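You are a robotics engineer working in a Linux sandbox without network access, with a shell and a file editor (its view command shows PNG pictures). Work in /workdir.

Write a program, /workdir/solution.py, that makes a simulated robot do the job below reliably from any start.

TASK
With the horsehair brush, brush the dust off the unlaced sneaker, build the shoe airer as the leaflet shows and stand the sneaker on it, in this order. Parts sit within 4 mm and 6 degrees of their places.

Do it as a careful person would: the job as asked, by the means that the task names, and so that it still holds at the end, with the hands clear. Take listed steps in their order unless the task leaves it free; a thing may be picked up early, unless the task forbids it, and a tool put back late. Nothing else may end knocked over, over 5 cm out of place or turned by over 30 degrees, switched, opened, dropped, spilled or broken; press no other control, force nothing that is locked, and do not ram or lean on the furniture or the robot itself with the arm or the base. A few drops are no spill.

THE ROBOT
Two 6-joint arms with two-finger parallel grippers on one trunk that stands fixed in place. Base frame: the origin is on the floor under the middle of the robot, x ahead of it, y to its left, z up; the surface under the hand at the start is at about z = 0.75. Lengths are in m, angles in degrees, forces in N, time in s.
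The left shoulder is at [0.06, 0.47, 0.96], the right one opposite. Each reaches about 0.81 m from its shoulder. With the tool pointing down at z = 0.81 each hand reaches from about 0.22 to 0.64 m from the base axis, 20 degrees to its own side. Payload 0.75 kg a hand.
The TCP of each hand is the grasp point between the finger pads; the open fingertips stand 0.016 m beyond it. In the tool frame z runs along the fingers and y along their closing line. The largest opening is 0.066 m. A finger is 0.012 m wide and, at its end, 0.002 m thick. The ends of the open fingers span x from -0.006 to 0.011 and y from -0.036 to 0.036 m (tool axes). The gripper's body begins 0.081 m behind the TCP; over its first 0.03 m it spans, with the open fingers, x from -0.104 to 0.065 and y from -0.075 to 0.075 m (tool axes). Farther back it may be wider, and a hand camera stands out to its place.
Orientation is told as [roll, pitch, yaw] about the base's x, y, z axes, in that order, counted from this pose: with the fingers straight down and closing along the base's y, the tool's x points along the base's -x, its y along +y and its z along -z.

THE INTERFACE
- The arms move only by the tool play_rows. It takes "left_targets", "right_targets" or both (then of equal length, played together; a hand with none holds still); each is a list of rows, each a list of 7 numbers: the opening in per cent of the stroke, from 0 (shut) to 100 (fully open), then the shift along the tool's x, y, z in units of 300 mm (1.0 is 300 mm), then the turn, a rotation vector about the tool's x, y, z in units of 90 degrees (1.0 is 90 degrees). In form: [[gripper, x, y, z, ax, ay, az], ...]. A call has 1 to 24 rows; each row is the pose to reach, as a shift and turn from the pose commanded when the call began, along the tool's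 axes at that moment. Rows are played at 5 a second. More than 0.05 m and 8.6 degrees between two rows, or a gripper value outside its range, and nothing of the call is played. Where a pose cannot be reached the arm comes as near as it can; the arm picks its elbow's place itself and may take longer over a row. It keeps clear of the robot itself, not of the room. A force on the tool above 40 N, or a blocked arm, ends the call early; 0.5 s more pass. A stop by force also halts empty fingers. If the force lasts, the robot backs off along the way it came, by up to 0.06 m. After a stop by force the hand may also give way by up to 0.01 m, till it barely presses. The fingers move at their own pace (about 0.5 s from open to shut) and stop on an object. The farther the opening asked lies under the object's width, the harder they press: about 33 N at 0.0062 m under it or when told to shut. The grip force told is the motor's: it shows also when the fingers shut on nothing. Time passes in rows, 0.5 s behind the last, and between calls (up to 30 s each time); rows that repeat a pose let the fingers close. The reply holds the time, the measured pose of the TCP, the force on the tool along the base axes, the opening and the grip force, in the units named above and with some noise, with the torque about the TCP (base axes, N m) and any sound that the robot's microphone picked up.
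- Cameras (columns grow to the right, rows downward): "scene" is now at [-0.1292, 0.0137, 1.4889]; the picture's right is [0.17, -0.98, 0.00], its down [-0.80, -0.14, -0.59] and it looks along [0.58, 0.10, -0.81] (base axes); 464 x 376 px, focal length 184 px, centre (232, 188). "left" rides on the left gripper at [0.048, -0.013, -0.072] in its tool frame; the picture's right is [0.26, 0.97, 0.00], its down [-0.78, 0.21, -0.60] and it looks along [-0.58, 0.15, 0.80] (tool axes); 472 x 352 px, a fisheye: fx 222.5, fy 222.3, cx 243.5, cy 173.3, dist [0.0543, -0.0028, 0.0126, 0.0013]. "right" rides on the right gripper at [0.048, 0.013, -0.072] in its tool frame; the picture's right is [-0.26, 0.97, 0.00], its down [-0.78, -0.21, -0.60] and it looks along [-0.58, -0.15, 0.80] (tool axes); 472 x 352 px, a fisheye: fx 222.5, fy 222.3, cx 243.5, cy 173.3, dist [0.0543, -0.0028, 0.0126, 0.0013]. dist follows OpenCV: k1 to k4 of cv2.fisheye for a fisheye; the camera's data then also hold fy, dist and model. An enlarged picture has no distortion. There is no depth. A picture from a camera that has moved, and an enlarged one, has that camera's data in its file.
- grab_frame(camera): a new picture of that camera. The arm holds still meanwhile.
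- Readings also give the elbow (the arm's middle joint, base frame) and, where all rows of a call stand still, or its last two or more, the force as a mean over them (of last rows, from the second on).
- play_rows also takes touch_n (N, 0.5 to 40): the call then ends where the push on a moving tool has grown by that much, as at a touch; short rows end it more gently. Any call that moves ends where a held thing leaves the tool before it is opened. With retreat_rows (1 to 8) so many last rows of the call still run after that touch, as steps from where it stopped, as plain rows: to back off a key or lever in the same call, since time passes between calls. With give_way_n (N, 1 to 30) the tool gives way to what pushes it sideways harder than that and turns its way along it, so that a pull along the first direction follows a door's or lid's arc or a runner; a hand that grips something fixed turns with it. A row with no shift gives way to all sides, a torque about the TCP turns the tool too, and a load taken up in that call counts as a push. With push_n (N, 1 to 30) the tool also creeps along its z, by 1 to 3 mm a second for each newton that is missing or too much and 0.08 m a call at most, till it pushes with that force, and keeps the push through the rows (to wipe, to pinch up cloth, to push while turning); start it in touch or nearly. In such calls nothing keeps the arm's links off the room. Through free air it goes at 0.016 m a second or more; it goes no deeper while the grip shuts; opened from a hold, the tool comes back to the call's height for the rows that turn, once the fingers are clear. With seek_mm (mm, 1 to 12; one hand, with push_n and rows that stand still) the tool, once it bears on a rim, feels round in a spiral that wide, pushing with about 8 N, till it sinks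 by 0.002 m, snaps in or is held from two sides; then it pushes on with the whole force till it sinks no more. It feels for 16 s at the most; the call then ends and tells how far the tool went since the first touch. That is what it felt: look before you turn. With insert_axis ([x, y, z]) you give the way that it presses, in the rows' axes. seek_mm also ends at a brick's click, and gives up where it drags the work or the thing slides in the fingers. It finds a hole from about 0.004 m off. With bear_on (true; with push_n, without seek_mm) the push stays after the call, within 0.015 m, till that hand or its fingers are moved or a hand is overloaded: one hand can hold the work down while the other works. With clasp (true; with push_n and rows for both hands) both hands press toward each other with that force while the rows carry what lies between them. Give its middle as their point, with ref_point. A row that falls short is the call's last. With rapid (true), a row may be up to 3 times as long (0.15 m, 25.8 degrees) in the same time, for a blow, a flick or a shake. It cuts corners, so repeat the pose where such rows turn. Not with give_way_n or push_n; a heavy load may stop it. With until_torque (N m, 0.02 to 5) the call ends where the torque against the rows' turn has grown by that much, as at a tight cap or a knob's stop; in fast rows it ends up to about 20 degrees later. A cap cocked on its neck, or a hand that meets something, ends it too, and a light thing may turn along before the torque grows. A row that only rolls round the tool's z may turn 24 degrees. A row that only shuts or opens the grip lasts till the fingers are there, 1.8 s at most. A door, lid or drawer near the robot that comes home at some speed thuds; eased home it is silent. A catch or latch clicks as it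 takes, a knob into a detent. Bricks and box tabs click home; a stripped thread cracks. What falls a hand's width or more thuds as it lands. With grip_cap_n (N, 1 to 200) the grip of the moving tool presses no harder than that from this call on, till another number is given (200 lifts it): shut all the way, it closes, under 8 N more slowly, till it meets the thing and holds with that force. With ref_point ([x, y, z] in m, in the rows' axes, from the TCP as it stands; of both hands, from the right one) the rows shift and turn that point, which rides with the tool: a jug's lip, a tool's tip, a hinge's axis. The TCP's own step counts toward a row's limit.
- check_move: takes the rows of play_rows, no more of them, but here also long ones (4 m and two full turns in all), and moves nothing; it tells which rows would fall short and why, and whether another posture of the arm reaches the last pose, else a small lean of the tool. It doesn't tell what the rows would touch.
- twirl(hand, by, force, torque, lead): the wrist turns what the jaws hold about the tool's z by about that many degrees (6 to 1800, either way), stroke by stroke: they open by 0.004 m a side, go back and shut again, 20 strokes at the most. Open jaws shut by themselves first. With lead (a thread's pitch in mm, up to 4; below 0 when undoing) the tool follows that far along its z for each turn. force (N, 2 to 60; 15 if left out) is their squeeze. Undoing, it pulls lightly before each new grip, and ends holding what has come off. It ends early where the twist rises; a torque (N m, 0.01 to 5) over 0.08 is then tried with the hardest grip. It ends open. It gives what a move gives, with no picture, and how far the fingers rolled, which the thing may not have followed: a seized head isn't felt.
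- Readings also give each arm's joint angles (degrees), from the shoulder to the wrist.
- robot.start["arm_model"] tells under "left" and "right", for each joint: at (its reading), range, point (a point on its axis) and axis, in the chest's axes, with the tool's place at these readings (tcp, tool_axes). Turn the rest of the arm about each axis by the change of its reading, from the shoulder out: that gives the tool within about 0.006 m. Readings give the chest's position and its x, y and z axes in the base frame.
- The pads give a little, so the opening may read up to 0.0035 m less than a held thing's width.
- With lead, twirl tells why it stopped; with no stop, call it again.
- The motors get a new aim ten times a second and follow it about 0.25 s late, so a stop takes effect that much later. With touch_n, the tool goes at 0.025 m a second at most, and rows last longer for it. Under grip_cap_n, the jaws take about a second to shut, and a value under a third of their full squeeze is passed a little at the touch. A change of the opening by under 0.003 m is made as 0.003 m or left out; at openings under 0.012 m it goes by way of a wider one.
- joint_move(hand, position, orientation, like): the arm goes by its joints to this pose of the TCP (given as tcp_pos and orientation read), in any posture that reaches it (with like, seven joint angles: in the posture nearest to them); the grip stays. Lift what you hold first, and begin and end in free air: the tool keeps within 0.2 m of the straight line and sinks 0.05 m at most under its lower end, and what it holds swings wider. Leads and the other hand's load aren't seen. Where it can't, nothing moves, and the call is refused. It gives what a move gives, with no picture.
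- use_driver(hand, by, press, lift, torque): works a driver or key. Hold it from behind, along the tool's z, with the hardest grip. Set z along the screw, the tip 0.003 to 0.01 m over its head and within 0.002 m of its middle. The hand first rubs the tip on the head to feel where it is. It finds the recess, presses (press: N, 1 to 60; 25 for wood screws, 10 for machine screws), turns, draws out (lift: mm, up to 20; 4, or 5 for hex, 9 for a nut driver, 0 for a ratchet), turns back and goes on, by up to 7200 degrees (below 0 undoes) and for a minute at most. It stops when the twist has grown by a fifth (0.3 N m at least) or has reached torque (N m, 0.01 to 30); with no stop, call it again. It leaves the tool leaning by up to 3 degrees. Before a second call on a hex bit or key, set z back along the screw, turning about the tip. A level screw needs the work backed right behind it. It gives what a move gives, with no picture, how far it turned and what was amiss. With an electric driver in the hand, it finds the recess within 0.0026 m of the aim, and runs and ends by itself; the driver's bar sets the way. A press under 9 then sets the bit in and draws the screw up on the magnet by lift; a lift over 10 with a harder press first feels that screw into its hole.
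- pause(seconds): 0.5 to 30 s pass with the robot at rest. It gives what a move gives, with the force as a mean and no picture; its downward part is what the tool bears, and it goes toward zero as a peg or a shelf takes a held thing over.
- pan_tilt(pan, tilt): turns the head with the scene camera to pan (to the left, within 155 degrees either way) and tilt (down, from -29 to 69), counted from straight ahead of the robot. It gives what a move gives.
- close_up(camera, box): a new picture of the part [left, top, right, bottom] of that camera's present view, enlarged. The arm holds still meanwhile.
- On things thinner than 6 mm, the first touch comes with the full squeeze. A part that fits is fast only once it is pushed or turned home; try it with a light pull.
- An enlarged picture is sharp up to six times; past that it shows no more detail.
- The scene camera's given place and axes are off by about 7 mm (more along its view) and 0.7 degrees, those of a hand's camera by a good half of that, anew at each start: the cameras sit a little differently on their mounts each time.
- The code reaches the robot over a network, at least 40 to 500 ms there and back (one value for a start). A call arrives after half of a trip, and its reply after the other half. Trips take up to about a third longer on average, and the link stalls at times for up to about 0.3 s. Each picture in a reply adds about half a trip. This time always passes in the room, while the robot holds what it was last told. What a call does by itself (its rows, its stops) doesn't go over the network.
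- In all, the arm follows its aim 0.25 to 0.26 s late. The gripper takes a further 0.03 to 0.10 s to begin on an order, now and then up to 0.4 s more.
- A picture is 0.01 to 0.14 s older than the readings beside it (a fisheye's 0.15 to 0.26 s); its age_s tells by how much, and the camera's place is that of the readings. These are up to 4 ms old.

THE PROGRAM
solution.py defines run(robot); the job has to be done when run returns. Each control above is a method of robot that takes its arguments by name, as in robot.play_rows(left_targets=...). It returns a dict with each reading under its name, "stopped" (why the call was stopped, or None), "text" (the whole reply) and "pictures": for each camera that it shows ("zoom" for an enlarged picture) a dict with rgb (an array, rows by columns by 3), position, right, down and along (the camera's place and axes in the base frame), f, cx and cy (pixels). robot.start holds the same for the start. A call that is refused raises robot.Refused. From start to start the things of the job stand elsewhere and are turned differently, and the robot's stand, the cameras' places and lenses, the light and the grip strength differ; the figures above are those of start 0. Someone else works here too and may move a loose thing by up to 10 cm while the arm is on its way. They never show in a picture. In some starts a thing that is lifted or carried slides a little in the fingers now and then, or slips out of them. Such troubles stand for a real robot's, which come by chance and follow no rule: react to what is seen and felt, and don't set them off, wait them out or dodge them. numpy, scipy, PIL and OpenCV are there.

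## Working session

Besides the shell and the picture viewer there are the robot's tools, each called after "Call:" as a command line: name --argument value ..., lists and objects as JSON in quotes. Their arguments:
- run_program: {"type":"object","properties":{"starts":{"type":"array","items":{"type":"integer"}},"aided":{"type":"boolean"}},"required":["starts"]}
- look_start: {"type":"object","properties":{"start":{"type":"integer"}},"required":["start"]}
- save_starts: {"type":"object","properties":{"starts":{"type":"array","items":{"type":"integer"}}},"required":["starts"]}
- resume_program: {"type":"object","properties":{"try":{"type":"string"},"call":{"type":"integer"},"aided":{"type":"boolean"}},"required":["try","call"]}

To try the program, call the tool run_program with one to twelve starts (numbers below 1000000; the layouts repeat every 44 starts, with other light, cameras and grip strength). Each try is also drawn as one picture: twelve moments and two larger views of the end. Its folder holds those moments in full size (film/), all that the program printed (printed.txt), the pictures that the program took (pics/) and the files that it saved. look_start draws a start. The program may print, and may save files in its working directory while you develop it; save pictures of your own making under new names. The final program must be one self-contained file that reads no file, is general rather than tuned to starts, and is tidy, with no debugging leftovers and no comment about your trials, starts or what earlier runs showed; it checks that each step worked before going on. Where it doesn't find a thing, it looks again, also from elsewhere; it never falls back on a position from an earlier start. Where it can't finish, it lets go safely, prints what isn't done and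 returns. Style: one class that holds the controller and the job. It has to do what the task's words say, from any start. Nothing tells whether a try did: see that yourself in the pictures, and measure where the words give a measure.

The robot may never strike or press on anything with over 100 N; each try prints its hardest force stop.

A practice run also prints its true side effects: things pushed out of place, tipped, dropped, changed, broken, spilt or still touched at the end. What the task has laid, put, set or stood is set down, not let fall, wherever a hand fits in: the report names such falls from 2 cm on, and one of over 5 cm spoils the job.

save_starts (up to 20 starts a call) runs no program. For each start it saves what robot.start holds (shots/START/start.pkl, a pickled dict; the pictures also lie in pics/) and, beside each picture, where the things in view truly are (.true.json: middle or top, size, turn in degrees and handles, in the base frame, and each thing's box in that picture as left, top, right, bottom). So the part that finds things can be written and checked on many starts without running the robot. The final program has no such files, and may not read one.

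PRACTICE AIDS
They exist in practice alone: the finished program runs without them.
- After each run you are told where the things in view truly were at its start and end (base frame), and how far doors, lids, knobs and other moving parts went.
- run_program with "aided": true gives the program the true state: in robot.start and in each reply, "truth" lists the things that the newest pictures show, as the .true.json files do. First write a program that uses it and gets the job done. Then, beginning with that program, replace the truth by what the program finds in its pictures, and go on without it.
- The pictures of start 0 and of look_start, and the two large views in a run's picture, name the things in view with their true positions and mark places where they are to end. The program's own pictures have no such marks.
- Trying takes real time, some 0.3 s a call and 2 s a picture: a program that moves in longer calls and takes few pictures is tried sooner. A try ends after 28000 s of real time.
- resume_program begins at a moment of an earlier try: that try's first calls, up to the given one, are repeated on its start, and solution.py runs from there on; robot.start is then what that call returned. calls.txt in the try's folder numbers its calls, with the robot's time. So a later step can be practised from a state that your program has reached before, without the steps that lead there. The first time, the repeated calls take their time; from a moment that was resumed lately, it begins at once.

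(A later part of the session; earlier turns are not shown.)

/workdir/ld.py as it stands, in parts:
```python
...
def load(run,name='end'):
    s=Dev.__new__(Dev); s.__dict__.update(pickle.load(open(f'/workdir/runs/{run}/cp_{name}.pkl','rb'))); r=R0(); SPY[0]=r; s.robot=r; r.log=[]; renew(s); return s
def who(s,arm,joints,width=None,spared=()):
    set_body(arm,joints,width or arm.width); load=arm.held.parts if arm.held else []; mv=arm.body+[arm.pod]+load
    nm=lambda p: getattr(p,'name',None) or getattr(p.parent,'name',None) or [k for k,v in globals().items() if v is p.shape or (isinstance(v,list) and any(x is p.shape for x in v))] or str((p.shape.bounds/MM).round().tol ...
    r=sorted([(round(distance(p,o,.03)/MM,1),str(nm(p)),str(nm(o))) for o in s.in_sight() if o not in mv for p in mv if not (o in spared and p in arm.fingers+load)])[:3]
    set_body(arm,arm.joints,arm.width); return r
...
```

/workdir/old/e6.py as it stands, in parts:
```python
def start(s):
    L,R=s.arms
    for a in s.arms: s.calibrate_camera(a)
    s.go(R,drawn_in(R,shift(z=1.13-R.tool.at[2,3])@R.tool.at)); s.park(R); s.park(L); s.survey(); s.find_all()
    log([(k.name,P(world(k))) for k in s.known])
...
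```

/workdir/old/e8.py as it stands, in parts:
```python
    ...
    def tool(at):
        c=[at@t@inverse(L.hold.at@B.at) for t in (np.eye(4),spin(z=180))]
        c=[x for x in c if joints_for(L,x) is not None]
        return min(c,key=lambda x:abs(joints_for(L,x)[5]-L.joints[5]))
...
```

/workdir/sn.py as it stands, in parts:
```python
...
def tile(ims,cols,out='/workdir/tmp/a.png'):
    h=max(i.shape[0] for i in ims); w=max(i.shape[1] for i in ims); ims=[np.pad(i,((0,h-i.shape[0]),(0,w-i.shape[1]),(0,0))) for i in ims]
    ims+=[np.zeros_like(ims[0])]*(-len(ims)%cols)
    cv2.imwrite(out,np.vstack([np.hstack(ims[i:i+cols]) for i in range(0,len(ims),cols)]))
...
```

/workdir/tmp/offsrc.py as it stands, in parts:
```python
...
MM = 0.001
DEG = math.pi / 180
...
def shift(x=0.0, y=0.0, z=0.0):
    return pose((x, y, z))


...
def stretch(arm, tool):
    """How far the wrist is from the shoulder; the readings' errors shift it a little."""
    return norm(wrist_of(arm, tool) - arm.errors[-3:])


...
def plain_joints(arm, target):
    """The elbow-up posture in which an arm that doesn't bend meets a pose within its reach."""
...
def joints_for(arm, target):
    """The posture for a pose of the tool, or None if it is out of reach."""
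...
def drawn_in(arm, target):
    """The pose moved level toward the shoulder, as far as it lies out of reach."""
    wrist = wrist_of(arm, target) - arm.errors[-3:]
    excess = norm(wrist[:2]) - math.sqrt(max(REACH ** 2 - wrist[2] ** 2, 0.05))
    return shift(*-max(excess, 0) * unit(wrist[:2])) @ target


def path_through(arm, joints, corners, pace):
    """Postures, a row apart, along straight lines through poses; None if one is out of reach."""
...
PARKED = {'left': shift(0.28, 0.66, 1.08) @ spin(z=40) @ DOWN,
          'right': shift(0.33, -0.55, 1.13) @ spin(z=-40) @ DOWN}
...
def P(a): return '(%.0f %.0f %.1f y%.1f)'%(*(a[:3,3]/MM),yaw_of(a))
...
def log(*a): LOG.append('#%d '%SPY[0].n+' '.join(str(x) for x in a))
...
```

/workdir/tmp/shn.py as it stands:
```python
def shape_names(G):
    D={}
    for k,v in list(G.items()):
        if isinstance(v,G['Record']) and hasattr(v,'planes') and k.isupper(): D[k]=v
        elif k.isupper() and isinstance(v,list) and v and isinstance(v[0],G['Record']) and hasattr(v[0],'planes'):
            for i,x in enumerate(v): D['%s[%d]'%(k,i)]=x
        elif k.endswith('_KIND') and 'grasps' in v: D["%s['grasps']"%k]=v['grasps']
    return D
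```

```bash
cd /workdir; for k in 24 25; do grep -v '  m \|off place\|STATION\|CHECKP\|picked\|PUT' runs/035_start$k/dev.txt | cut -c1-170; done; ls -la --time-style=full-iso runs/035_start2*/dev.txt runs/035_start2*/cp_* | awk '{print $7,$9}'
```

```text
#21 FIND slat
#22 FOUND (371 -126 756.0 y0.2)up[0. 0. 1.] (371 -169 756.0 y0.2)up[0. 0. 1.] (371 -255 756.0 y0.2)up[0. 0. 1.] (372 -298 756.0 y0.2)up[0. 0. 1.] (371 -212 756.0 y0.1)up[
#22 FIND heel stop
#23 FOUND (372 -342 756.0 y-0.0)up[0. 0. 1.] 3s
#23 FIND brush
#24 FOUND (547 -44 750.0 y83.2)up[0. 0. 1.] 1s
#24 FIND sneaker
#25 FOUND (569 185 749.0 y-93.2)up[0. 0. 1.] 3s
#46 PICK brush right cost 8.1 grasp [ -2.   0.  38.   0. -20.   0.] lean -8 t=89
#72 RELEASED brush off [ 0.8 -3.   0.   0.   0.   0.1] misplaced [0.9 3.1 0. ]  t=128
#72 PICK brush right cost 1.8 grasp [41.  0. 36.  0. -3.  0.] lean 0 t=128
#86 PICK sneaker left cost 13.3 grasp [-65.  35.  79.   9.  -9.   8.] lean 0 t=149
#98 STOP stopped in row 5 (left hand): the held thing left the tool; the commanded pose is now the measured one
#98 TROUBLE RuntimeError('the left hand was stopped') play<drive<travel<clean<clean<brush_sneaker t=175
#98 RECOVER
#102 FIND sneaker
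#103 FOUND (583 232 751.0 y-92.3)up[-0.01 -0.02  1.  ] 6s
#120 RELEASED brush off [ 0.   2.5  0.   0.   0.  -0.3] misplaced [0.1 2.7 0. ]  t=214
#132 PICK brush right cost 1.6 grasp [41.  0. 36.  0. -3.  0.] lean 0 t=214
#146 PICK sneaker left cost 15.3 grasp [-65.  35.  79.   9.  -9.   8.] lean 0 t=241
#173 CLEAN 0 gain 0.034 [34.] [64] holds [-2.  0. -1. -1.  0. -1.] [ 1.  0.  2.  0. -2.  0.] t=306
#187 CLEAN 1 gain 0.050 [50.] [62] holds [-2.  0. -1. -2. -0. -1.] [ 1.  0.  2.  1. -2.  0.] t=343
#201 CLEAN 2 gain 0.043 [43.] [64] holds [-3.  0. -2. -1.  0. -1.] [ 2. -0.  2.  2. -5.  0.] t=378
#215 CLEAN 3 gain 0.040 [40.] [64] holds [-2.  0. -1. -0.  0. -1.] [ 2. -0.  2.  1. -6.  0.] t=411
#229 CLEAN 4 gain 0.028 [28.] [64] holds [-2.  0. -1. -0. -0. -0.] [ 3. -0.  2.  1. -9.  0.] t=445
#243 CLEAN 5 gain 0.034 [34.] [36] holds [-4.  0. -1. -2.  0. -1.] [ 3. -0.  2.  1. -9.  0.] t=474
#259 CLEAN 6 gain 0.036 [36.] [33] holds [-2.  0. -1. -0.  0. -1.] [ 3. -0.  2.  2. -9.  0.] t=513
#276 CLEAN 7 gain 0.045 [45.] [41] holds [-2.  0. -2. -1.  0. -1.] [ 3. -0.  2.  2. -9.  0.] t=546
#293 CLEAN 8 gain 0.067 [67.] [37] holds [-2.  0. -1. -0.  0. -0.] [ 3. -0.  2.  2. -9.  0.] t=584
#308 CLEAN 9 gain 0.027 [27.] [56] holds [-2.  0. -1. -1.  0. -1.] [ 3. -0.  1.  2. -9.  0.] t=620
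#322 CLEAN 10 gain 0.051 [51.] [64] holds [-3.  0. -2.  0.  0. -0.] [ 3. -0.  2.  1. -9.  0.] t=651
#337 CLEAN 11 gain 0.044 [44.] [54] holds [-3.  0. -2. -2.  3. -0.] [ 3. -0.  2.  1. -9.  0.] t=683
#351 CLEAN 12 gain 0.037 [37.] [64] holds [-3.  0. -2. -4.  3. -1.] [ 3. -0.  1.  2. -9.  0.] t=715
#365 CLEAN 13 gain 0.033 [33.] [64] holds [-4.  0. -2. -2.  8. -1.] [ 3. -0.  1.  1. -9.  0.] t=743
#379 CLEAN 14 gain 0.036 [36.] [54] holds [-3.  0. -1. -1.  8. -1.] [ 4. -0.  1.  1. -9.  0.] t=774
#393 CLEAN 15 gain 0.049 [49.] [64] holds [-4.  0. -2. -1. 10. -0.] [  4.  -0.   1.   2. -10.  -0.] t=803
#406 RELEASED sneaker off [ 3.2  0.8  0.   0.   0.  -0.4] misplaced [3.6 1.8 0. ]  t=826
#407 PICK sneaker left cost 15.3 grasp [-65. -35.  79.  -9.  -9.  -8.] lean 0 t=826
#434 CLEAN 16 gain 0.043 [43.] [63] holds [-3. -0. -2. -2.  1.  0.] [  6.   0.   3.   3. -15.   0.] t=886
#448 CLEAN 17 gain 0.041 [41.] [29] holds [-2. -0. -3. -3.  1.  1.] [  7.  -0.   3.   3. -16.   0.] t=924
#464 CLEAN 18 gain 0.028 [28.] [36] holds [-2. -0. -3. -3.  2.  1.] [  8.  -0.   3.   3. -16.   0.] t=966
#481 CLEAN 19 gain 0.032 [32.] [61] holds [-5. -0. -5. -3.  6.  1.] [  8.   0.   3.   3. -16.   0.] t=1008
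#497 CLEAN 20 gain 0.049 [49.] [43] holds [-5. -0. -4. -2.  7.  1.] [  8.   0.   3.   3. -16.   0.] t=1048
#512 CLEAN 21 gain 0.034 [34.] [21] holds [-5. -1. -6. -2.  4.  0.] [  8.   0.   3.   4. -20.   1.] t=1089
#526 CLEAN 22 gain 0.037 [37.] [54] holds [-3. -1. -8. -1.  7.  1.] [  8.   0.   3.   2. -20.   0.] t=1119
#551 CLEAN 23 gain 0.016 [11.  5.] [25 23] holds [-7. -2. -8. -0. 11. -1.] [ 10.   0.   4.  -0. -26.   0.] t=1179
#551 TROUBLE RuntimeError('the brush or the sneaker has slid in the fingers') clean<clean<brush_sneaker t=1179
#551 RECOVER
#564 RELEASED sneaker off [ 2.1  5.4  0.   0.  -0.   0.4] misplaced [2.5 6.4 0. ]  t=1206
#581 RELEASED brush off [-0.8  1.4  0.   0.   0.  -0.3] misplaced [0.9 1.7 0. ]  t=1231
#593 PICK brush right cost 1.6 grasp [-40.   0.  37.   9.  -0. 180.] lean 0 t=1231
#607 PICK sneaker left cost 17.3 grasp [-65. -35.  79.  -9.  -9.  -8.] lean 0 t=1256
#632 CLEAN 24 gain 0.029 [29.] [6] holds [-0.  0. -2. -2.  1.  2.] [ 0.  0. -1. -0. -0.  1.] t=1307
#646 CLEAN 25 gain 0.035 [35.] [64] holds [-2.  0. -2. -2.  6.  2.] [ 1.  0. -2.  0. -0.  1.] t=1344
#680 CLEAN 26 gain 0.000 [49. -8.  2.] [5 5 4] holds [ 1. -1. -4.  0. 17. -0.] [-1.  2. -7.  6. 12. -3.] t=1432
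#694 CLEAN 27 gain 0.042 [42.] [64] holds [ 1. -1. -4. -1. 18. -0.] [-2.  2. -7.  6. 12. -3.] t=1465
#707 RELEASED sneaker off [ 1.4  5.3  0.   0.   0.  -1.7] misplaced [3.  9.4 0. ]  t=1494
#724 RELEASED brush off [ 1.4 -0.7  0.   0.   0.  -0.5] misplaced [1.6 1.2 0. ]  t=1532
#724 PICK brush right cost 2.5 grasp [ -2.   0.  38.   0. -20.   0.] lean 0 t=1532
#750 RELEASED brush off [ 3.  -0.4  0.   0.  -0.   0.5] misplaced [3.2 0.9 0. ]  t=1571
#752 PICK side left cost 0.9 grasp [ -0.  -4.  52.   0.   0. -90.] lean 0 t=1571
#777 RELEASED side off [ 1.1 -0.3  0.   0.   0.   0.1] misplaced [1.3 0.3 0. ]  t=1613
#778 PICK side left cost 0.7 grasp [ -0.  -4.  52.   0.   0. -90.] lean 0 t=1613
#803 RELEASED side off [ 0.2 -0.5  0.   0.   0.  -0. ] misplaced [0.3 0.5 0. ]  t=1655
#804 PICK heel stop right cost 17.4 grasp [-25.   0.  39.   0. -10.   0.] lean -24 t=1655
#830 RELEASED heel stop off [ 0.4 -0.2  0.   0.   0.   0. ] misplaced [0.4 0.3 0. ]  t=1700
#830 PICK heel stop left cost 0.9 grasp [ 4.  0. 38.  0.  0.  0.] lean 0 t=1700
#856 RELEASED heel stop off [ 0.8  0.1  0.   0.   0.  -0.1] misplaced [0.8 0.2 0. ]  t=1740
#857 PICK slat right cost 11.7 grasp [  1.   0.  23.   0. -10.   0.] lean 0 t=1740
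#882 RELEASED slat off [ 0.6  0.7  0.   0.   0.  -0.2] misplaced [0.6 0.9 0. ]  t=1791
#882 PICK slat left cost 5.7 grasp [ 4.  0. 21.  0.  0.  0.] lean 0 t=1791
#907 RELEASED slat off [ 0.1  0.   0.   0.   0.  -0.1] misplaced [0.1 0.2 0. ]  t=1831
#908 PICK slat right cost 4.2 grasp [ -2.   0.  24.   0. -20.   0.] lean 0 t=1831
#934 RELEASED slat off [2.1 0.4 0.  0.  0.  0.1] misplaced [2.1 0.5 0. ]  t=1872
#935 PICK slat right cost 2.3 grasp [  1.   0.  23.   0. -10.   0.] lean 0 t=1872
#960 RELEASED slat off [ 1.2  0.4  0.   0.   0.  -0.1] misplaced [1.2 0.5 0. ]  t=1910
#961 PICK slat right cost 1.8 grasp [ 4.  0. 21.  0.  0.  0.] lean 0 t=1910
#986 RELEASED slat off [ 0.5  0.1  0.   0.   0.  -0.2] misplaced [0.5 0.4 0. ]  t=1947
#987 PICK slat right cost 2.6 grasp [ 4.  0. 21.  0.  0.  0.] lean -10 t=1947
#1012 RELEASED slat off [-0.9  0.7  0.   0.   0.   0. ] misplaced [0.9 0.7 0. ]  t=1983
#1019 PICK sneaker left cost 8.6 grasp [-78.  36.  78.   8.   1.   8.] lean 0 t=1983
#1041 RELEASED sneaker off [ 4.8  2.2  0.  -0.  -0.  -0.6] misplaced [5.4 3.5 0. ]  t=2027
#21 FIND slat
#22 FOUND (306 -128 756.0 y0.7)up[0. 0. 1.] (307 -171 756.0 y0.5)up[0. 0. 1.] (308 -257 756.0 y0.5)up[0. 0. 1.] (307 -214 756.0 y0.5)up[0. 0. 1.] (308 -300 756.0 y0.7)up[
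#22 FIND heel stop
#23 FOUND (309 -344 756.0 y0.4)up[0. 0. 1.] 3s
#23 FIND brush
#24 FOUND (484 -56 750.0 y69.1)up[0. 0. 1.] 1s
#24 FIND sneaker
#25 FOUND (567 194 749.0 y-65.8)up[0. 0. 1.] 2s
#46 PICK brush right cost 2.5 grasp [ 38.   0.  37.   0. -12.   0.] lean -8 t=87
#62 PICK sneaker left cost 13.0 grasp [-65.  35.  79.   9.  -9.   8.] lean 0 t=112
#89 CLEAN 0 gain 0.026 [26.] [64] holds [-2.  0. -4. -1.  3. -1.] [ 3. -0. -0. -1. -0.  0.] t=169
#123 CLEAN 1 gain 0.046 [-0.  0. 46.] [64 64 64] holds [-1. -0. -6. -2.  2. -1.] [ 4.  1.  2.  4. -3. -1.] t=259
#137 CLEAN 2 gain 0.036 [36.] [64] holds [-2.  1. -6. -1.  2. -0.] [ 6.  1.  3.  4. -7. -1.] t=294
#151 CLEAN 3 gain 0.029 [29.] [64] holds [-2.  0. -6. -2.  3. -0.] [ 6.  1.  3.  3. -7. -1.] t=326
#165 CLEAN 4 gain 0.030 [30.] [64] holds [-1.  0. -6. -1.  2. -0.] [ 6.  1.  3.  3. -7. -1.] t=359
#180 CLEAN 5 gain 0.033 [33.] [32] holds [-2.  0. -6. -2.  3. -0.] [ 7.  1.  2.  4. -8. -1.] t=394
#195 CLEAN 6 gain 0.034 [34.] [39] holds [-1.  0. -7. -1.  2.  0.] [  9.   1.   4.   4. -14.  -0.] t=430
#212 CLEAN 7 gain 0.043 [43.] [43] holds [-1.  0. -6. -2.  3. -0.] [  9.   0.   4.   3. -15.  -0.] t=468
#229 CLEAN 8 gain 0.056 [56.] [42] holds [-1.  0. -6. -1.  2.  1.] [ 10.   0.   5.   4. -18.  -0.] t=506
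#244 CLEAN 9 gain 0.031 [31.] [58] holds [-2.  0. -6. -2.  2. -0.] [ 10.   0.   6.   6. -22.   0.] t=542
#258 CLEAN 10 gain 0.051 [51.] [64] holds [-2.  0. -6. -0.  2.  0.] [ 10.   0.   6.   7. -22.  -0.] t=573
#273 CLEAN 11 gain 0.042 [42.] [55] holds [-2.  0. -6. -2.  4. -0.] [ 10.   0.   6.   6. -22.  -0.] t=605
#287 CLEAN 12 gain 0.032 [32.] [64] holds [-2.  0. -8. -6.  4.  0.] [ 11.   0.   6.   6. -22.  -0.] t=634
#301 CLEAN 13 gain 0.032 [32.] [64] holds [-2.  0. -8. -3.  4.  0.] [ 11.   0.   6.   6. -22.  -0.] t=661
#315 CLEAN 14 gain 0.032 [32.] [64] holds [-2.  0. -7. -2.  5. -0.] [ 11.   0.   6.   6. -22.  -0.] t=691
#329 CLEAN 15 gain 0.039 [39.] [64] holds [-2.  0. -8. -2.  5. -0.] [ 11.   0.   6.   6. -23.  -0.] t=719
#342 RELEASED sneaker off [3.9 3.  0.  0.  0.  0.6] misplaced [4.4 4.2 0. ]  t=739
#343 PICK sneaker left cost 15.3 grasp [-65. -35.  79.  -9.  -9.  -8.] lean 0 t=739
#369 CLEAN 16 gain 0.040 [40.] [64] holds [ 1.  0.  0. -1. 20. -0.] [ 11.   0.   6.   6. -22.  -0.] t=797
#405 CLEAN 17 gain 0.000 [nan nan nan] [0 0 0] holds [-2. -0. -0.  2. 22. -0.] [ 12.   0.   8.   7. -31.   0.] t=889
#405 TROUBLE RuntimeError('the brush or the sneaker has slid in the fingers') clean<clean<brush_sneaker t=889
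#405 RECOVER
#418 RELEASED sneaker off [1.1 2.7 0.  0.  0.  0.3] misplaced [1.4 3.3 0. ]  t=912
#435 RELEASED brush off [-1.1  0.9  0.   0.   0.  -0.4] misplaced [1.3 1.3 0. ]  t=937
#447 PICK brush right cost 1.4 grasp [ -43.    0.   36.    5.   -0. -180.] lean 0 t=937
#461 PICK sneaker left cost 17.3 grasp [-65. -35.  79.  -9.  -9.  -8.] lean 0 t=962
#500 CLEAN 18 gain 0.022 [22. -0.] [38 38] holds [-1. -0. -3. -3.  1.  1.] [-0. -0. -0.  1. -3.  1.] t=1061
#517 CLEAN 19 gain 0.032 [32.] [53] holds [-1. -0. -3. -2.  2.  1.] [ 0. -0. -0.  2. -4.  1.] t=1103
#532 CLEAN 20 gain 0.049 [49.] [43] holds [-1. -0. -4. -2.  2.  1.] [ 0. -0. -0.  1. -4.  1.] t=1140
#547 CLEAN 21 gain 0.044 [44.] [61] holds [-2. -0. -3. -3.  2.  1.] [ 0. -0. -0.  2. -4.  1.] t=1177
#561 CLEAN 22 gain 0.027 [27.] [64] holds [-1. -0. -4. -3.  2.  1.] [ 0. -0. -0.  2. -4.  1.] t=1214
#588 CLEAN 23 gain 0.020 [18.  3.] [39 41] holds [-1. -0. -5. -1.  4.  1.] [ 1. -0. -1.  3. -4.  1.] t=1284
#602 CLEAN 24 gain 0.033 [33.] [57] holds [-1. -1. -8.  0.  7.  0.] [ 1. -0. -1.  2. -4.  0.] t=1312
#616 CLEAN 25 gain 0.035 [35.] [64] holds [-2. -1. -5.  0. 15. -1.] [ 1. -0. -1.  2. -5.  0.] t=1344
#650 CLEAN 26 gain 0.011 [26. 10.  1.] [5 6 6] holds [-3. -2. -6.  1. 18. -2.] [ 2. -0. -1.  2. -9.  0.] t=1430
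#664 CLEAN 27 gain 0.043 [43.] [64] holds [-3. -2. -7.  1. 18. -2.] [  2.  -0.  -1.   2. -11.   0.] t=1466
#677 RELEASED sneaker off [ 1.3  3.   0.   0.   0.  -2.6] misplaced [3.6 9.  0. ]  t=1496
#695 RELEASED brush off [ 1.2 -4.3  0.   0.   0.  -0.2] misplaced [1.3 4.5 0. ]  t=1524
#697 PICK side left cost 0.9 grasp [ -0.  -4.  52.   0.   0. -90.] lean 0 t=1524
#746 RELEASED side off [ 0.9 -0.3  0.   0.   0.   0. ] misplaced [1.  0.3 0. ]  t=1589
#747 PICK side left cost 0.7 grasp [ -0.  -4.  52.   0.   0. -90.] lean 0 t=1589
#772 RELEASED side off [ 0.6 -0.6  0.   0.   0.   0.2] misplaced [1.  0.6 0. ]  t=1629
#773 PICK heel stop right cost 17.7 grasp [-25.   0.  39.   0. -10.   0.] lean -24 t=1629
#799 RELEASED heel stop off [ 0.3  1.6  0.   0.   0.  -0.1] misplaced [0.3 1.7 0. ]  t=1676
#799 PICK heel stop left cost 0.9 grasp [ 4.  0. 38.  0.  0.  0.] lean 0 t=1676
#824 RELEASED heel stop off [2.1 0.2 0.  0.  0.  0.2] misplaced [2.1 0.5 0. ]  t=1712
#825 PICK slat right cost 11.3 grasp [ 4.  0. 21.  0.  0.  0.] lean 0 t=1712
#850 RELEASED slat off [ 0.2 -0.2  0.   0.   0.  -0. ] misplaced [0.2 0.2 0. ]  t=1770
#850 PICK slat left cost 5.5 grasp [ 4.  0. 21.  0.  0.  0.] lean 0 t=1770
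#875 RELEASED slat off [ 1.8 -0.2  0.   0.   0.  -0.1] misplaced [1.8 0.4 0. ]  t=1808
#876 PICK slat right cost 2.9 grasp [  1.   0.  23.   0. -10.   0.] lean 0 t=1808
#902 RELEASED slat off [ 0.5  0.4  0.   0.   0.  -0.4] misplaced [0.6 0.9 0. ]  t=1848
#903 PICK slat right cost 2.1 grasp [ 4.  0. 21.  0.  0.  0.] lean 0 t=1848
#928 RELEASED slat off [-1.2 -0.2  0.   0.   0.  -0.3] misplaced [1.2 0.5 0. ]  t=1885
#929 PICK slat right cost 2.1 grasp [ 4.  0. 21.  0.  0.  0.] lean 0 t=1885
#954 RELEASED slat off [-0.8  0.4  0.   0.   0.  -0.6] misplaced [0.8 1.2 0. ]  t=1922
#955 PICK slat right cost 2.8 grasp [ 4.  0. 21.  0.  0.  0.] lean -10 t=1922
#980 RELEASED slat off [-1.6 -0.3  0.   0.   0.   0. ] misplaced [1.6 0.3 0. ]  t=1959
#987 PICK sneaker left cost 8.6 grasp [-78.  36.  78.   8.   1.   8.] lean 0 t=1959
#1009 RELEASED sneaker off [4.4 6.1 0.  0.  0.  0.2] misplaced [4.6 6.5 0. ]  t=2001
#1010 PICK sneaker left cost 8.2 grasp [-78.  36.  78.   8.   1.   8.] lean 0 t=2001
#1033 RELEASED sneaker off [ 5.4  3.2  0.   0.   0.  -0. ] misplaced [5.5 3.3 0. ]  t=2039
08:17:14.206465107 runs/035_start24/cp_brush_sneaker.pkl
09:06:03.582333552 runs/035_start24/cp_build_airer.pkl
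09:26:49.390277605 runs/035_start24/cp_end.pkl
08:15:26.750469933 runs/035_start24/cp_prepare.pkl
09:03:01.102341747 runs/035_start24/cp_return_brush.pkl
09:24:29.018283908 runs/035_start24/cp_stand_sneaker.pkl
08:19:00.754460322 runs/035_start24/cp_t1.pkl
08:48:16.198381487 runs/035_start24/cp_t2.pkl
09:26:49.715491686 runs/035_start24/dev.txt
08:17:14.030465115 runs/035_start25/cp_brush_sneaker.pkl
09:06:04.726333501 runs/035_start25/cp_build_airer.pkl
09:30:44.766267034 runs/035_start25/cp_end.pkl
08:15:25.454469991 runs/035_start25/cp_prepare.pkl
09:05:01.242336352 runs/035_start25/cp_return_brush.pkl
09:26:34.990278251 runs/035_start25/cp_stand_sneaker.pkl
08:38:33.302407665 runs/035_start25/cp_t1.pkl
09:30:45.026094679 runs/035_start25/dev.txt
08:17:17.214464972 runs/035_start26/cp_end.pkl
08:15:26.940264072 runs/035_start26/cp_prepare.pkl
08:17:14.186465108 runs/035_start26/cp_t1.pkl
08:17:17.226736580 runs/035_start26/dev.txt
08:17:15.062465069 runs/035_start27/cp_brush_sneaker.pkl
09:13:47.502312718 runs/035_start27/cp_build_airer.pkl
10:32:43.026100051 runs/035_start27/cp_end.pkl
08:15:27.166469914 runs/035_start27/cp_prepare.pkl
09:10:31.242321532 runs/035_start27/cp_return_brush.pkl
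08:20:57.706455070 runs/035_start27/cp_t1.pkl
08:39:01.258406409 runs/035_start27/cp_t2.pkl
09:24:08.606284825 runs/035_start27/cp_t3.pkl
09:30:20.782268111 runs/035_start27/cp_t4.pkl
10:15:44.102145810 runs/035_start27/cp_t5.pkl
10:25:27.962119589 runs/035_start27/cp_t6.pkl
10:32:43.386100035 runs/035_start27/dev.txt
```

```bash
cd /workdir; grep '^#10[3-6][0-9]' runs/035_start27/dev.txt | cut -c1-200 | awk 'NR<14 || NR%6==0' | head -40; cat > tmp/q1.py <<'E'
from sn import *
LG=pickle.load(open('/workdir/runs/035_start27/log.pkl','rb'))
for i in range(1034,1060):
    n,kw,r=LG[i]
    print(i,n,len(kw.get('left_targets',[])),r.get('clock'),r.get('left_tcp_pos'),r.get('left_orientation'),r.get('left_force'),r.get('left_gripper_width'),r.get('stopped'))
ims=[list(LG[i][2]['pictures'].values())[0]['rgb'][:,:,::-1] for i in range(1033,1058) if LG[i][2].get('pictures') and LG[i][0] in('grab_frame','close_up')]
tile([np.ascontiguousarray(i) for i in ims],4)
s=load('035_start26','t1'); R=s.arms[1]
print(P(R.tool.at),R.joints/DEG,stretch(R,R.tool.at),R.errors[:6]/DEG,R.errors[-3:]/MM,who(s,R,R.joints))
target=PARKED['right']; start=R.tool.at
for level in np.arange(min(max(start[2,3],target[2,3]),min(start[2,3],target[2,3])+.06),1.2,.04):
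    path=[R.joints]; corners=[drawn_in(R,shift(z=max(level-end[2,3],0))@end) for end in (start,target)]; o=[]
    for c in corners+[target]:
        leg=path_through(R,path[-1],[c],.035)
        if leg is None: o.append(('none',joints_for(R,c) is None,(plain_joints(R,c)/DEG).round())); break
        o.append(min(who(s,R,q,R.opening)[0] for q in leg)); path+=leg
    print('%.2f'%level,o)
print(R.limits/DEG)
E
./py tmp/q1.py
```

```text
#1033  m slat OK 85/95 s0.89 (316 215 806.4 y1.0)   slat[0.1 0.2 0.  0.  0.  0.1] 0.2s
#1033 RELEASED slat off [0.1 0.2 0.  0.  0.  0.1] misplaced [0.1 0.4 0. ]  t=1969
#1034  m slat OK 81/81 s1.00 (318 -63 756.0 y0.6)   slat[-0. -0.  0.  0.  0.  0.] 0.1s
#1034 PICK slat left cost 2.7 grasp [-9.  0. 21.  0.  0.  0.] lean -10 t=1969
#1038  m slat OK 84/87 s0.94 (318 -63 756.0 y0.6)  tool[ 1.1 -0.6  0.1  0.   0.2 -0.2] slat[ 0.5 -0.2 -0.   0.  -0.  -0. ] 0.2s
#1041  m slat OK 93/97 s0.90 (318 -63 756.0 y0.6)  tool[-0.1 -0.  -0.1 -0.1  0.2 -0.1] slat[-0.   0.1 -0.   0.  -0.  -0. ] 0.2s
#1044  picked w=14.1
#1044 PUT slat left (0 -22 56.5 y0.2)
#1048  m slat BAD 73/166 86/619 s0.58 (316 168 856.7 y0.7)  tool[0. 0. 0. 0. 0. 0.] [0. 0. 0. 0. 0. 0.] foot[0. 0. 0. 0. 0. 0.] 0.7s
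#1048  m slat BAD 144/166 112/681 s0.25 (316 168 856.7 y0.7)  tool[0. 0. 0. 0. 0. 0.] [0. 0. 0. 0. 0. 0.] foot[0. 0. 0. 0. 0. 0.] 1.2s
#1048  m slat BAD 111/146 102/658 s0.41 (308 168 855.0 y0.5)  tool[0. 0. 0. 0. 0. 0.] [0. 0. 0. 0. 0. 0.] foot[0. 0. 0. 0. 0. 0.] 0.8s
#1048  m slat BAD 140/169 114/681 s0.19 (322 168 860.8 y1.0)  tool[0. 0. 0. 0. 0. 0.] [0. 0. 0. 0. 0. 0.] foot[0. 0. 0. 0. 0. 0.] 0.8s
#1048  m slat BAD 47/141 106/650 s0.42 (300 168 856.0 y0.2)  tool[0. 0. 0. 0. 0. 0.] [0. 0. 0. 0. 0. 0.] foot[0. 0. 0. 0. 0. 0.] 0.8s
#1048  m slat BAD 140/169 114/681 s0.19 (322 168 860.8 y1.0)  tool[0. 0. 0. 0. 0. 0.] [0. 0. 0. 0. 0. 0.] foot[0. 0. 0. 0. 0. 0.] 0.8s
#1048 CHECKPOINT t4
#1052  m slat BAD 137/170 112/606 s0.34 (320 129 871.6 y0.7)  tool[0. 0. 0. 0. 0. 0.] [0. 0. 0. 0. 0. 0.] foot[0. 0. 0. 0. 0. 0.] 1.2s
#1052  m slat BAD 137/170 112/606 s0.34 (320 129 871.6 y0.7)  tool[0. 0. 0. 0. 0. 0.] [0. 0. 0. 0. 0. 0.] foot[0. 0. 0. 0. 0. 0.] 0.8s
#1061  m board BAD 109/165 s0.17 (315 193 756.0 y0.7)  tool[0. 0. 0. 0. 0. 0.] 0.3s
#1068  m board BAD 126/169 s0.22 (315 193 756.0 y0.7)  tool[0. 0. 0. 0. 0. 0.] 0.3s
1034 close_up 0 None None None None None None
1035 play_rows 24 1975.3 [0.3033, -0.0687, 0.8621] [-10.6, -0.3, 2.2] [0.9, -1.5, 2.3] 0.0266 None
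1036 play_rows 1 1976.1 [0.3038, -0.0692, 0.8316] [-10.7, -0.3, 2.1] [1.3, -1.8, 2.9] 0.0266 None
1037 pause 0 1977.2 [0.3038, -0.0693, 0.8311] [-10.7, -0.3, 2.1] [1.4, -2.2, 2.3] 0.0266 None
1038 grab_frame 0 None None None None None None
1039 play_rows 5 1979.0 [0.308, -0.0611, 0.7948] [-10.2, 1.1, 3.0] [0.5, -2.3, 3.7] 0.0266 None
1040 pause 0 1980.2 [0.3079, -0.0609, 0.7943] [-10.1, 1.1, 3.0] [1.5, -0.2, 2.9] 0.0266 None
1041 grab_frame 0 None None None None None None
1042 play_rows 6 1982.2 [0.3069, -0.0655, 0.7729] [-9.2, 0.9, 2.7] [-5.7, 10.3, 2.8] 0.0266 None
1043 play_rows 2 1983.4 [0.3076, -0.0668, 0.7729] [-9.5, 0.7, 2.7] [0.0, 1.3, 2.0] 0.0141 None
1044 play_rows 5 1984.9 [0.3058, -0.0646, 0.798] [-8.7, 1.1, 2.8] [0.2, -0.5, -4.1] 0.0141 None
1045 play_rows 13 1988.3 [0.3066, 0.1615, 0.8746] [-0.9, 0.7, 3.3] [2.1, -2.0, 2.3] 0.0137 None
1046 pause 0 1989.3 [0.3062, 0.1616, 0.874] [-0.7, 0.6, 3.2] [-0.2, 2.0, 1.6] 0.0137 None
1047 grab_frame 0 None None None None None None
1048 close_up 0 None None None None None None
1049 play_rows 5 2005.2 [0.3041, 0.122, 0.8846] [0.2, 0.6, 3.1] [-4.2, 5.8, -0.2] 0.0137 None
1050 pause 0 2006.2 [0.3042, 0.1218, 0.8847] [0.2, 0.6, 3.1] [-4.7, 6.3, -0.1] 0.0137 None
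1051 grab_frame 0 None None None None None None
1052 close_up 0 None None None None None None
1053 play_rows 3 2021.5 [0.3091, 0.1196, 0.8785] [-0.3, 0.9, 3.7] [-0.8, -0.9, 2.3] 0.0137 None
1054 play_rows 12 2024.6 [0.3167, 0.1196, 0.8487] [-1.5, -0.5, 3.7] [-2.8, 6.7, 26.4] 0.0141 None
1055 play_rows 3 2026.0 [0.311, 0.1213, 0.8324] [0.1, 0.6, 3.6] [0.3, 0.1, 3.9] 0.027 None
1056 play_rows 5 2027.5 [0.31, 0.1203, 0.8633] [0.0, 0.9, 3.6] [0.3, 0.8, -4.5] 0.027 None
1057 play_rows 19 2032.0 [0.289, 0.652, 1.0734] [-2.3, 1.2, 41.7] [-3.9, -3.4, -4.9] 0.027 None
1058 close_up 0 None None None None None None
1059 play_rows 16 2036.2 [0.2969, 0.2054, 0.9504] [-0.2, -0.8, 1.7] [0.6, 0.6, 3.5] 0.0659 None
(382 88 922.9 y-122.7) [ 69.11  76.59  -8.08 -33.35  95.3    8.35] 0.5980801383016492 [ 0.82 -0.4   0.07  0.65  0.16  1.9 ] [5.55 4.17 2.7 ] [(30.0, "['CAMERA_POD']", "['FINGERS']"), (30.0, "['CAMERA_POD']", "['FINGERS']"), (30.0, "['CAMERA_POD']", "['FOREARM']")]
0.98 [('none', False, array([ 69.,  52.,  31., -33.,  84.,  16.]))]
1.02 [('none', False, array([ 69.,  48.,  31., -33.,  87.,  13.]))]
1.06 [('none', False, array([ 69.,  43.,  31., -33.,  91.,  11.]))]
1.10 [('none', False, array([ 69.,  39.,  31., -33.,  95.,   9.]))]
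1.14 [('none', False, array([ 69.,  34.,  31., -33.,  99.,   6.]))]
1.18 [('none', False, array([ 69.,  30.,  31., -34., 103.,   4.]))]
[[-175.  175.]
 [-104.   70.]
 [   2.  178.]
 [-175.  175.]
 [-105.  126.]
 [-175.  175.]]
```

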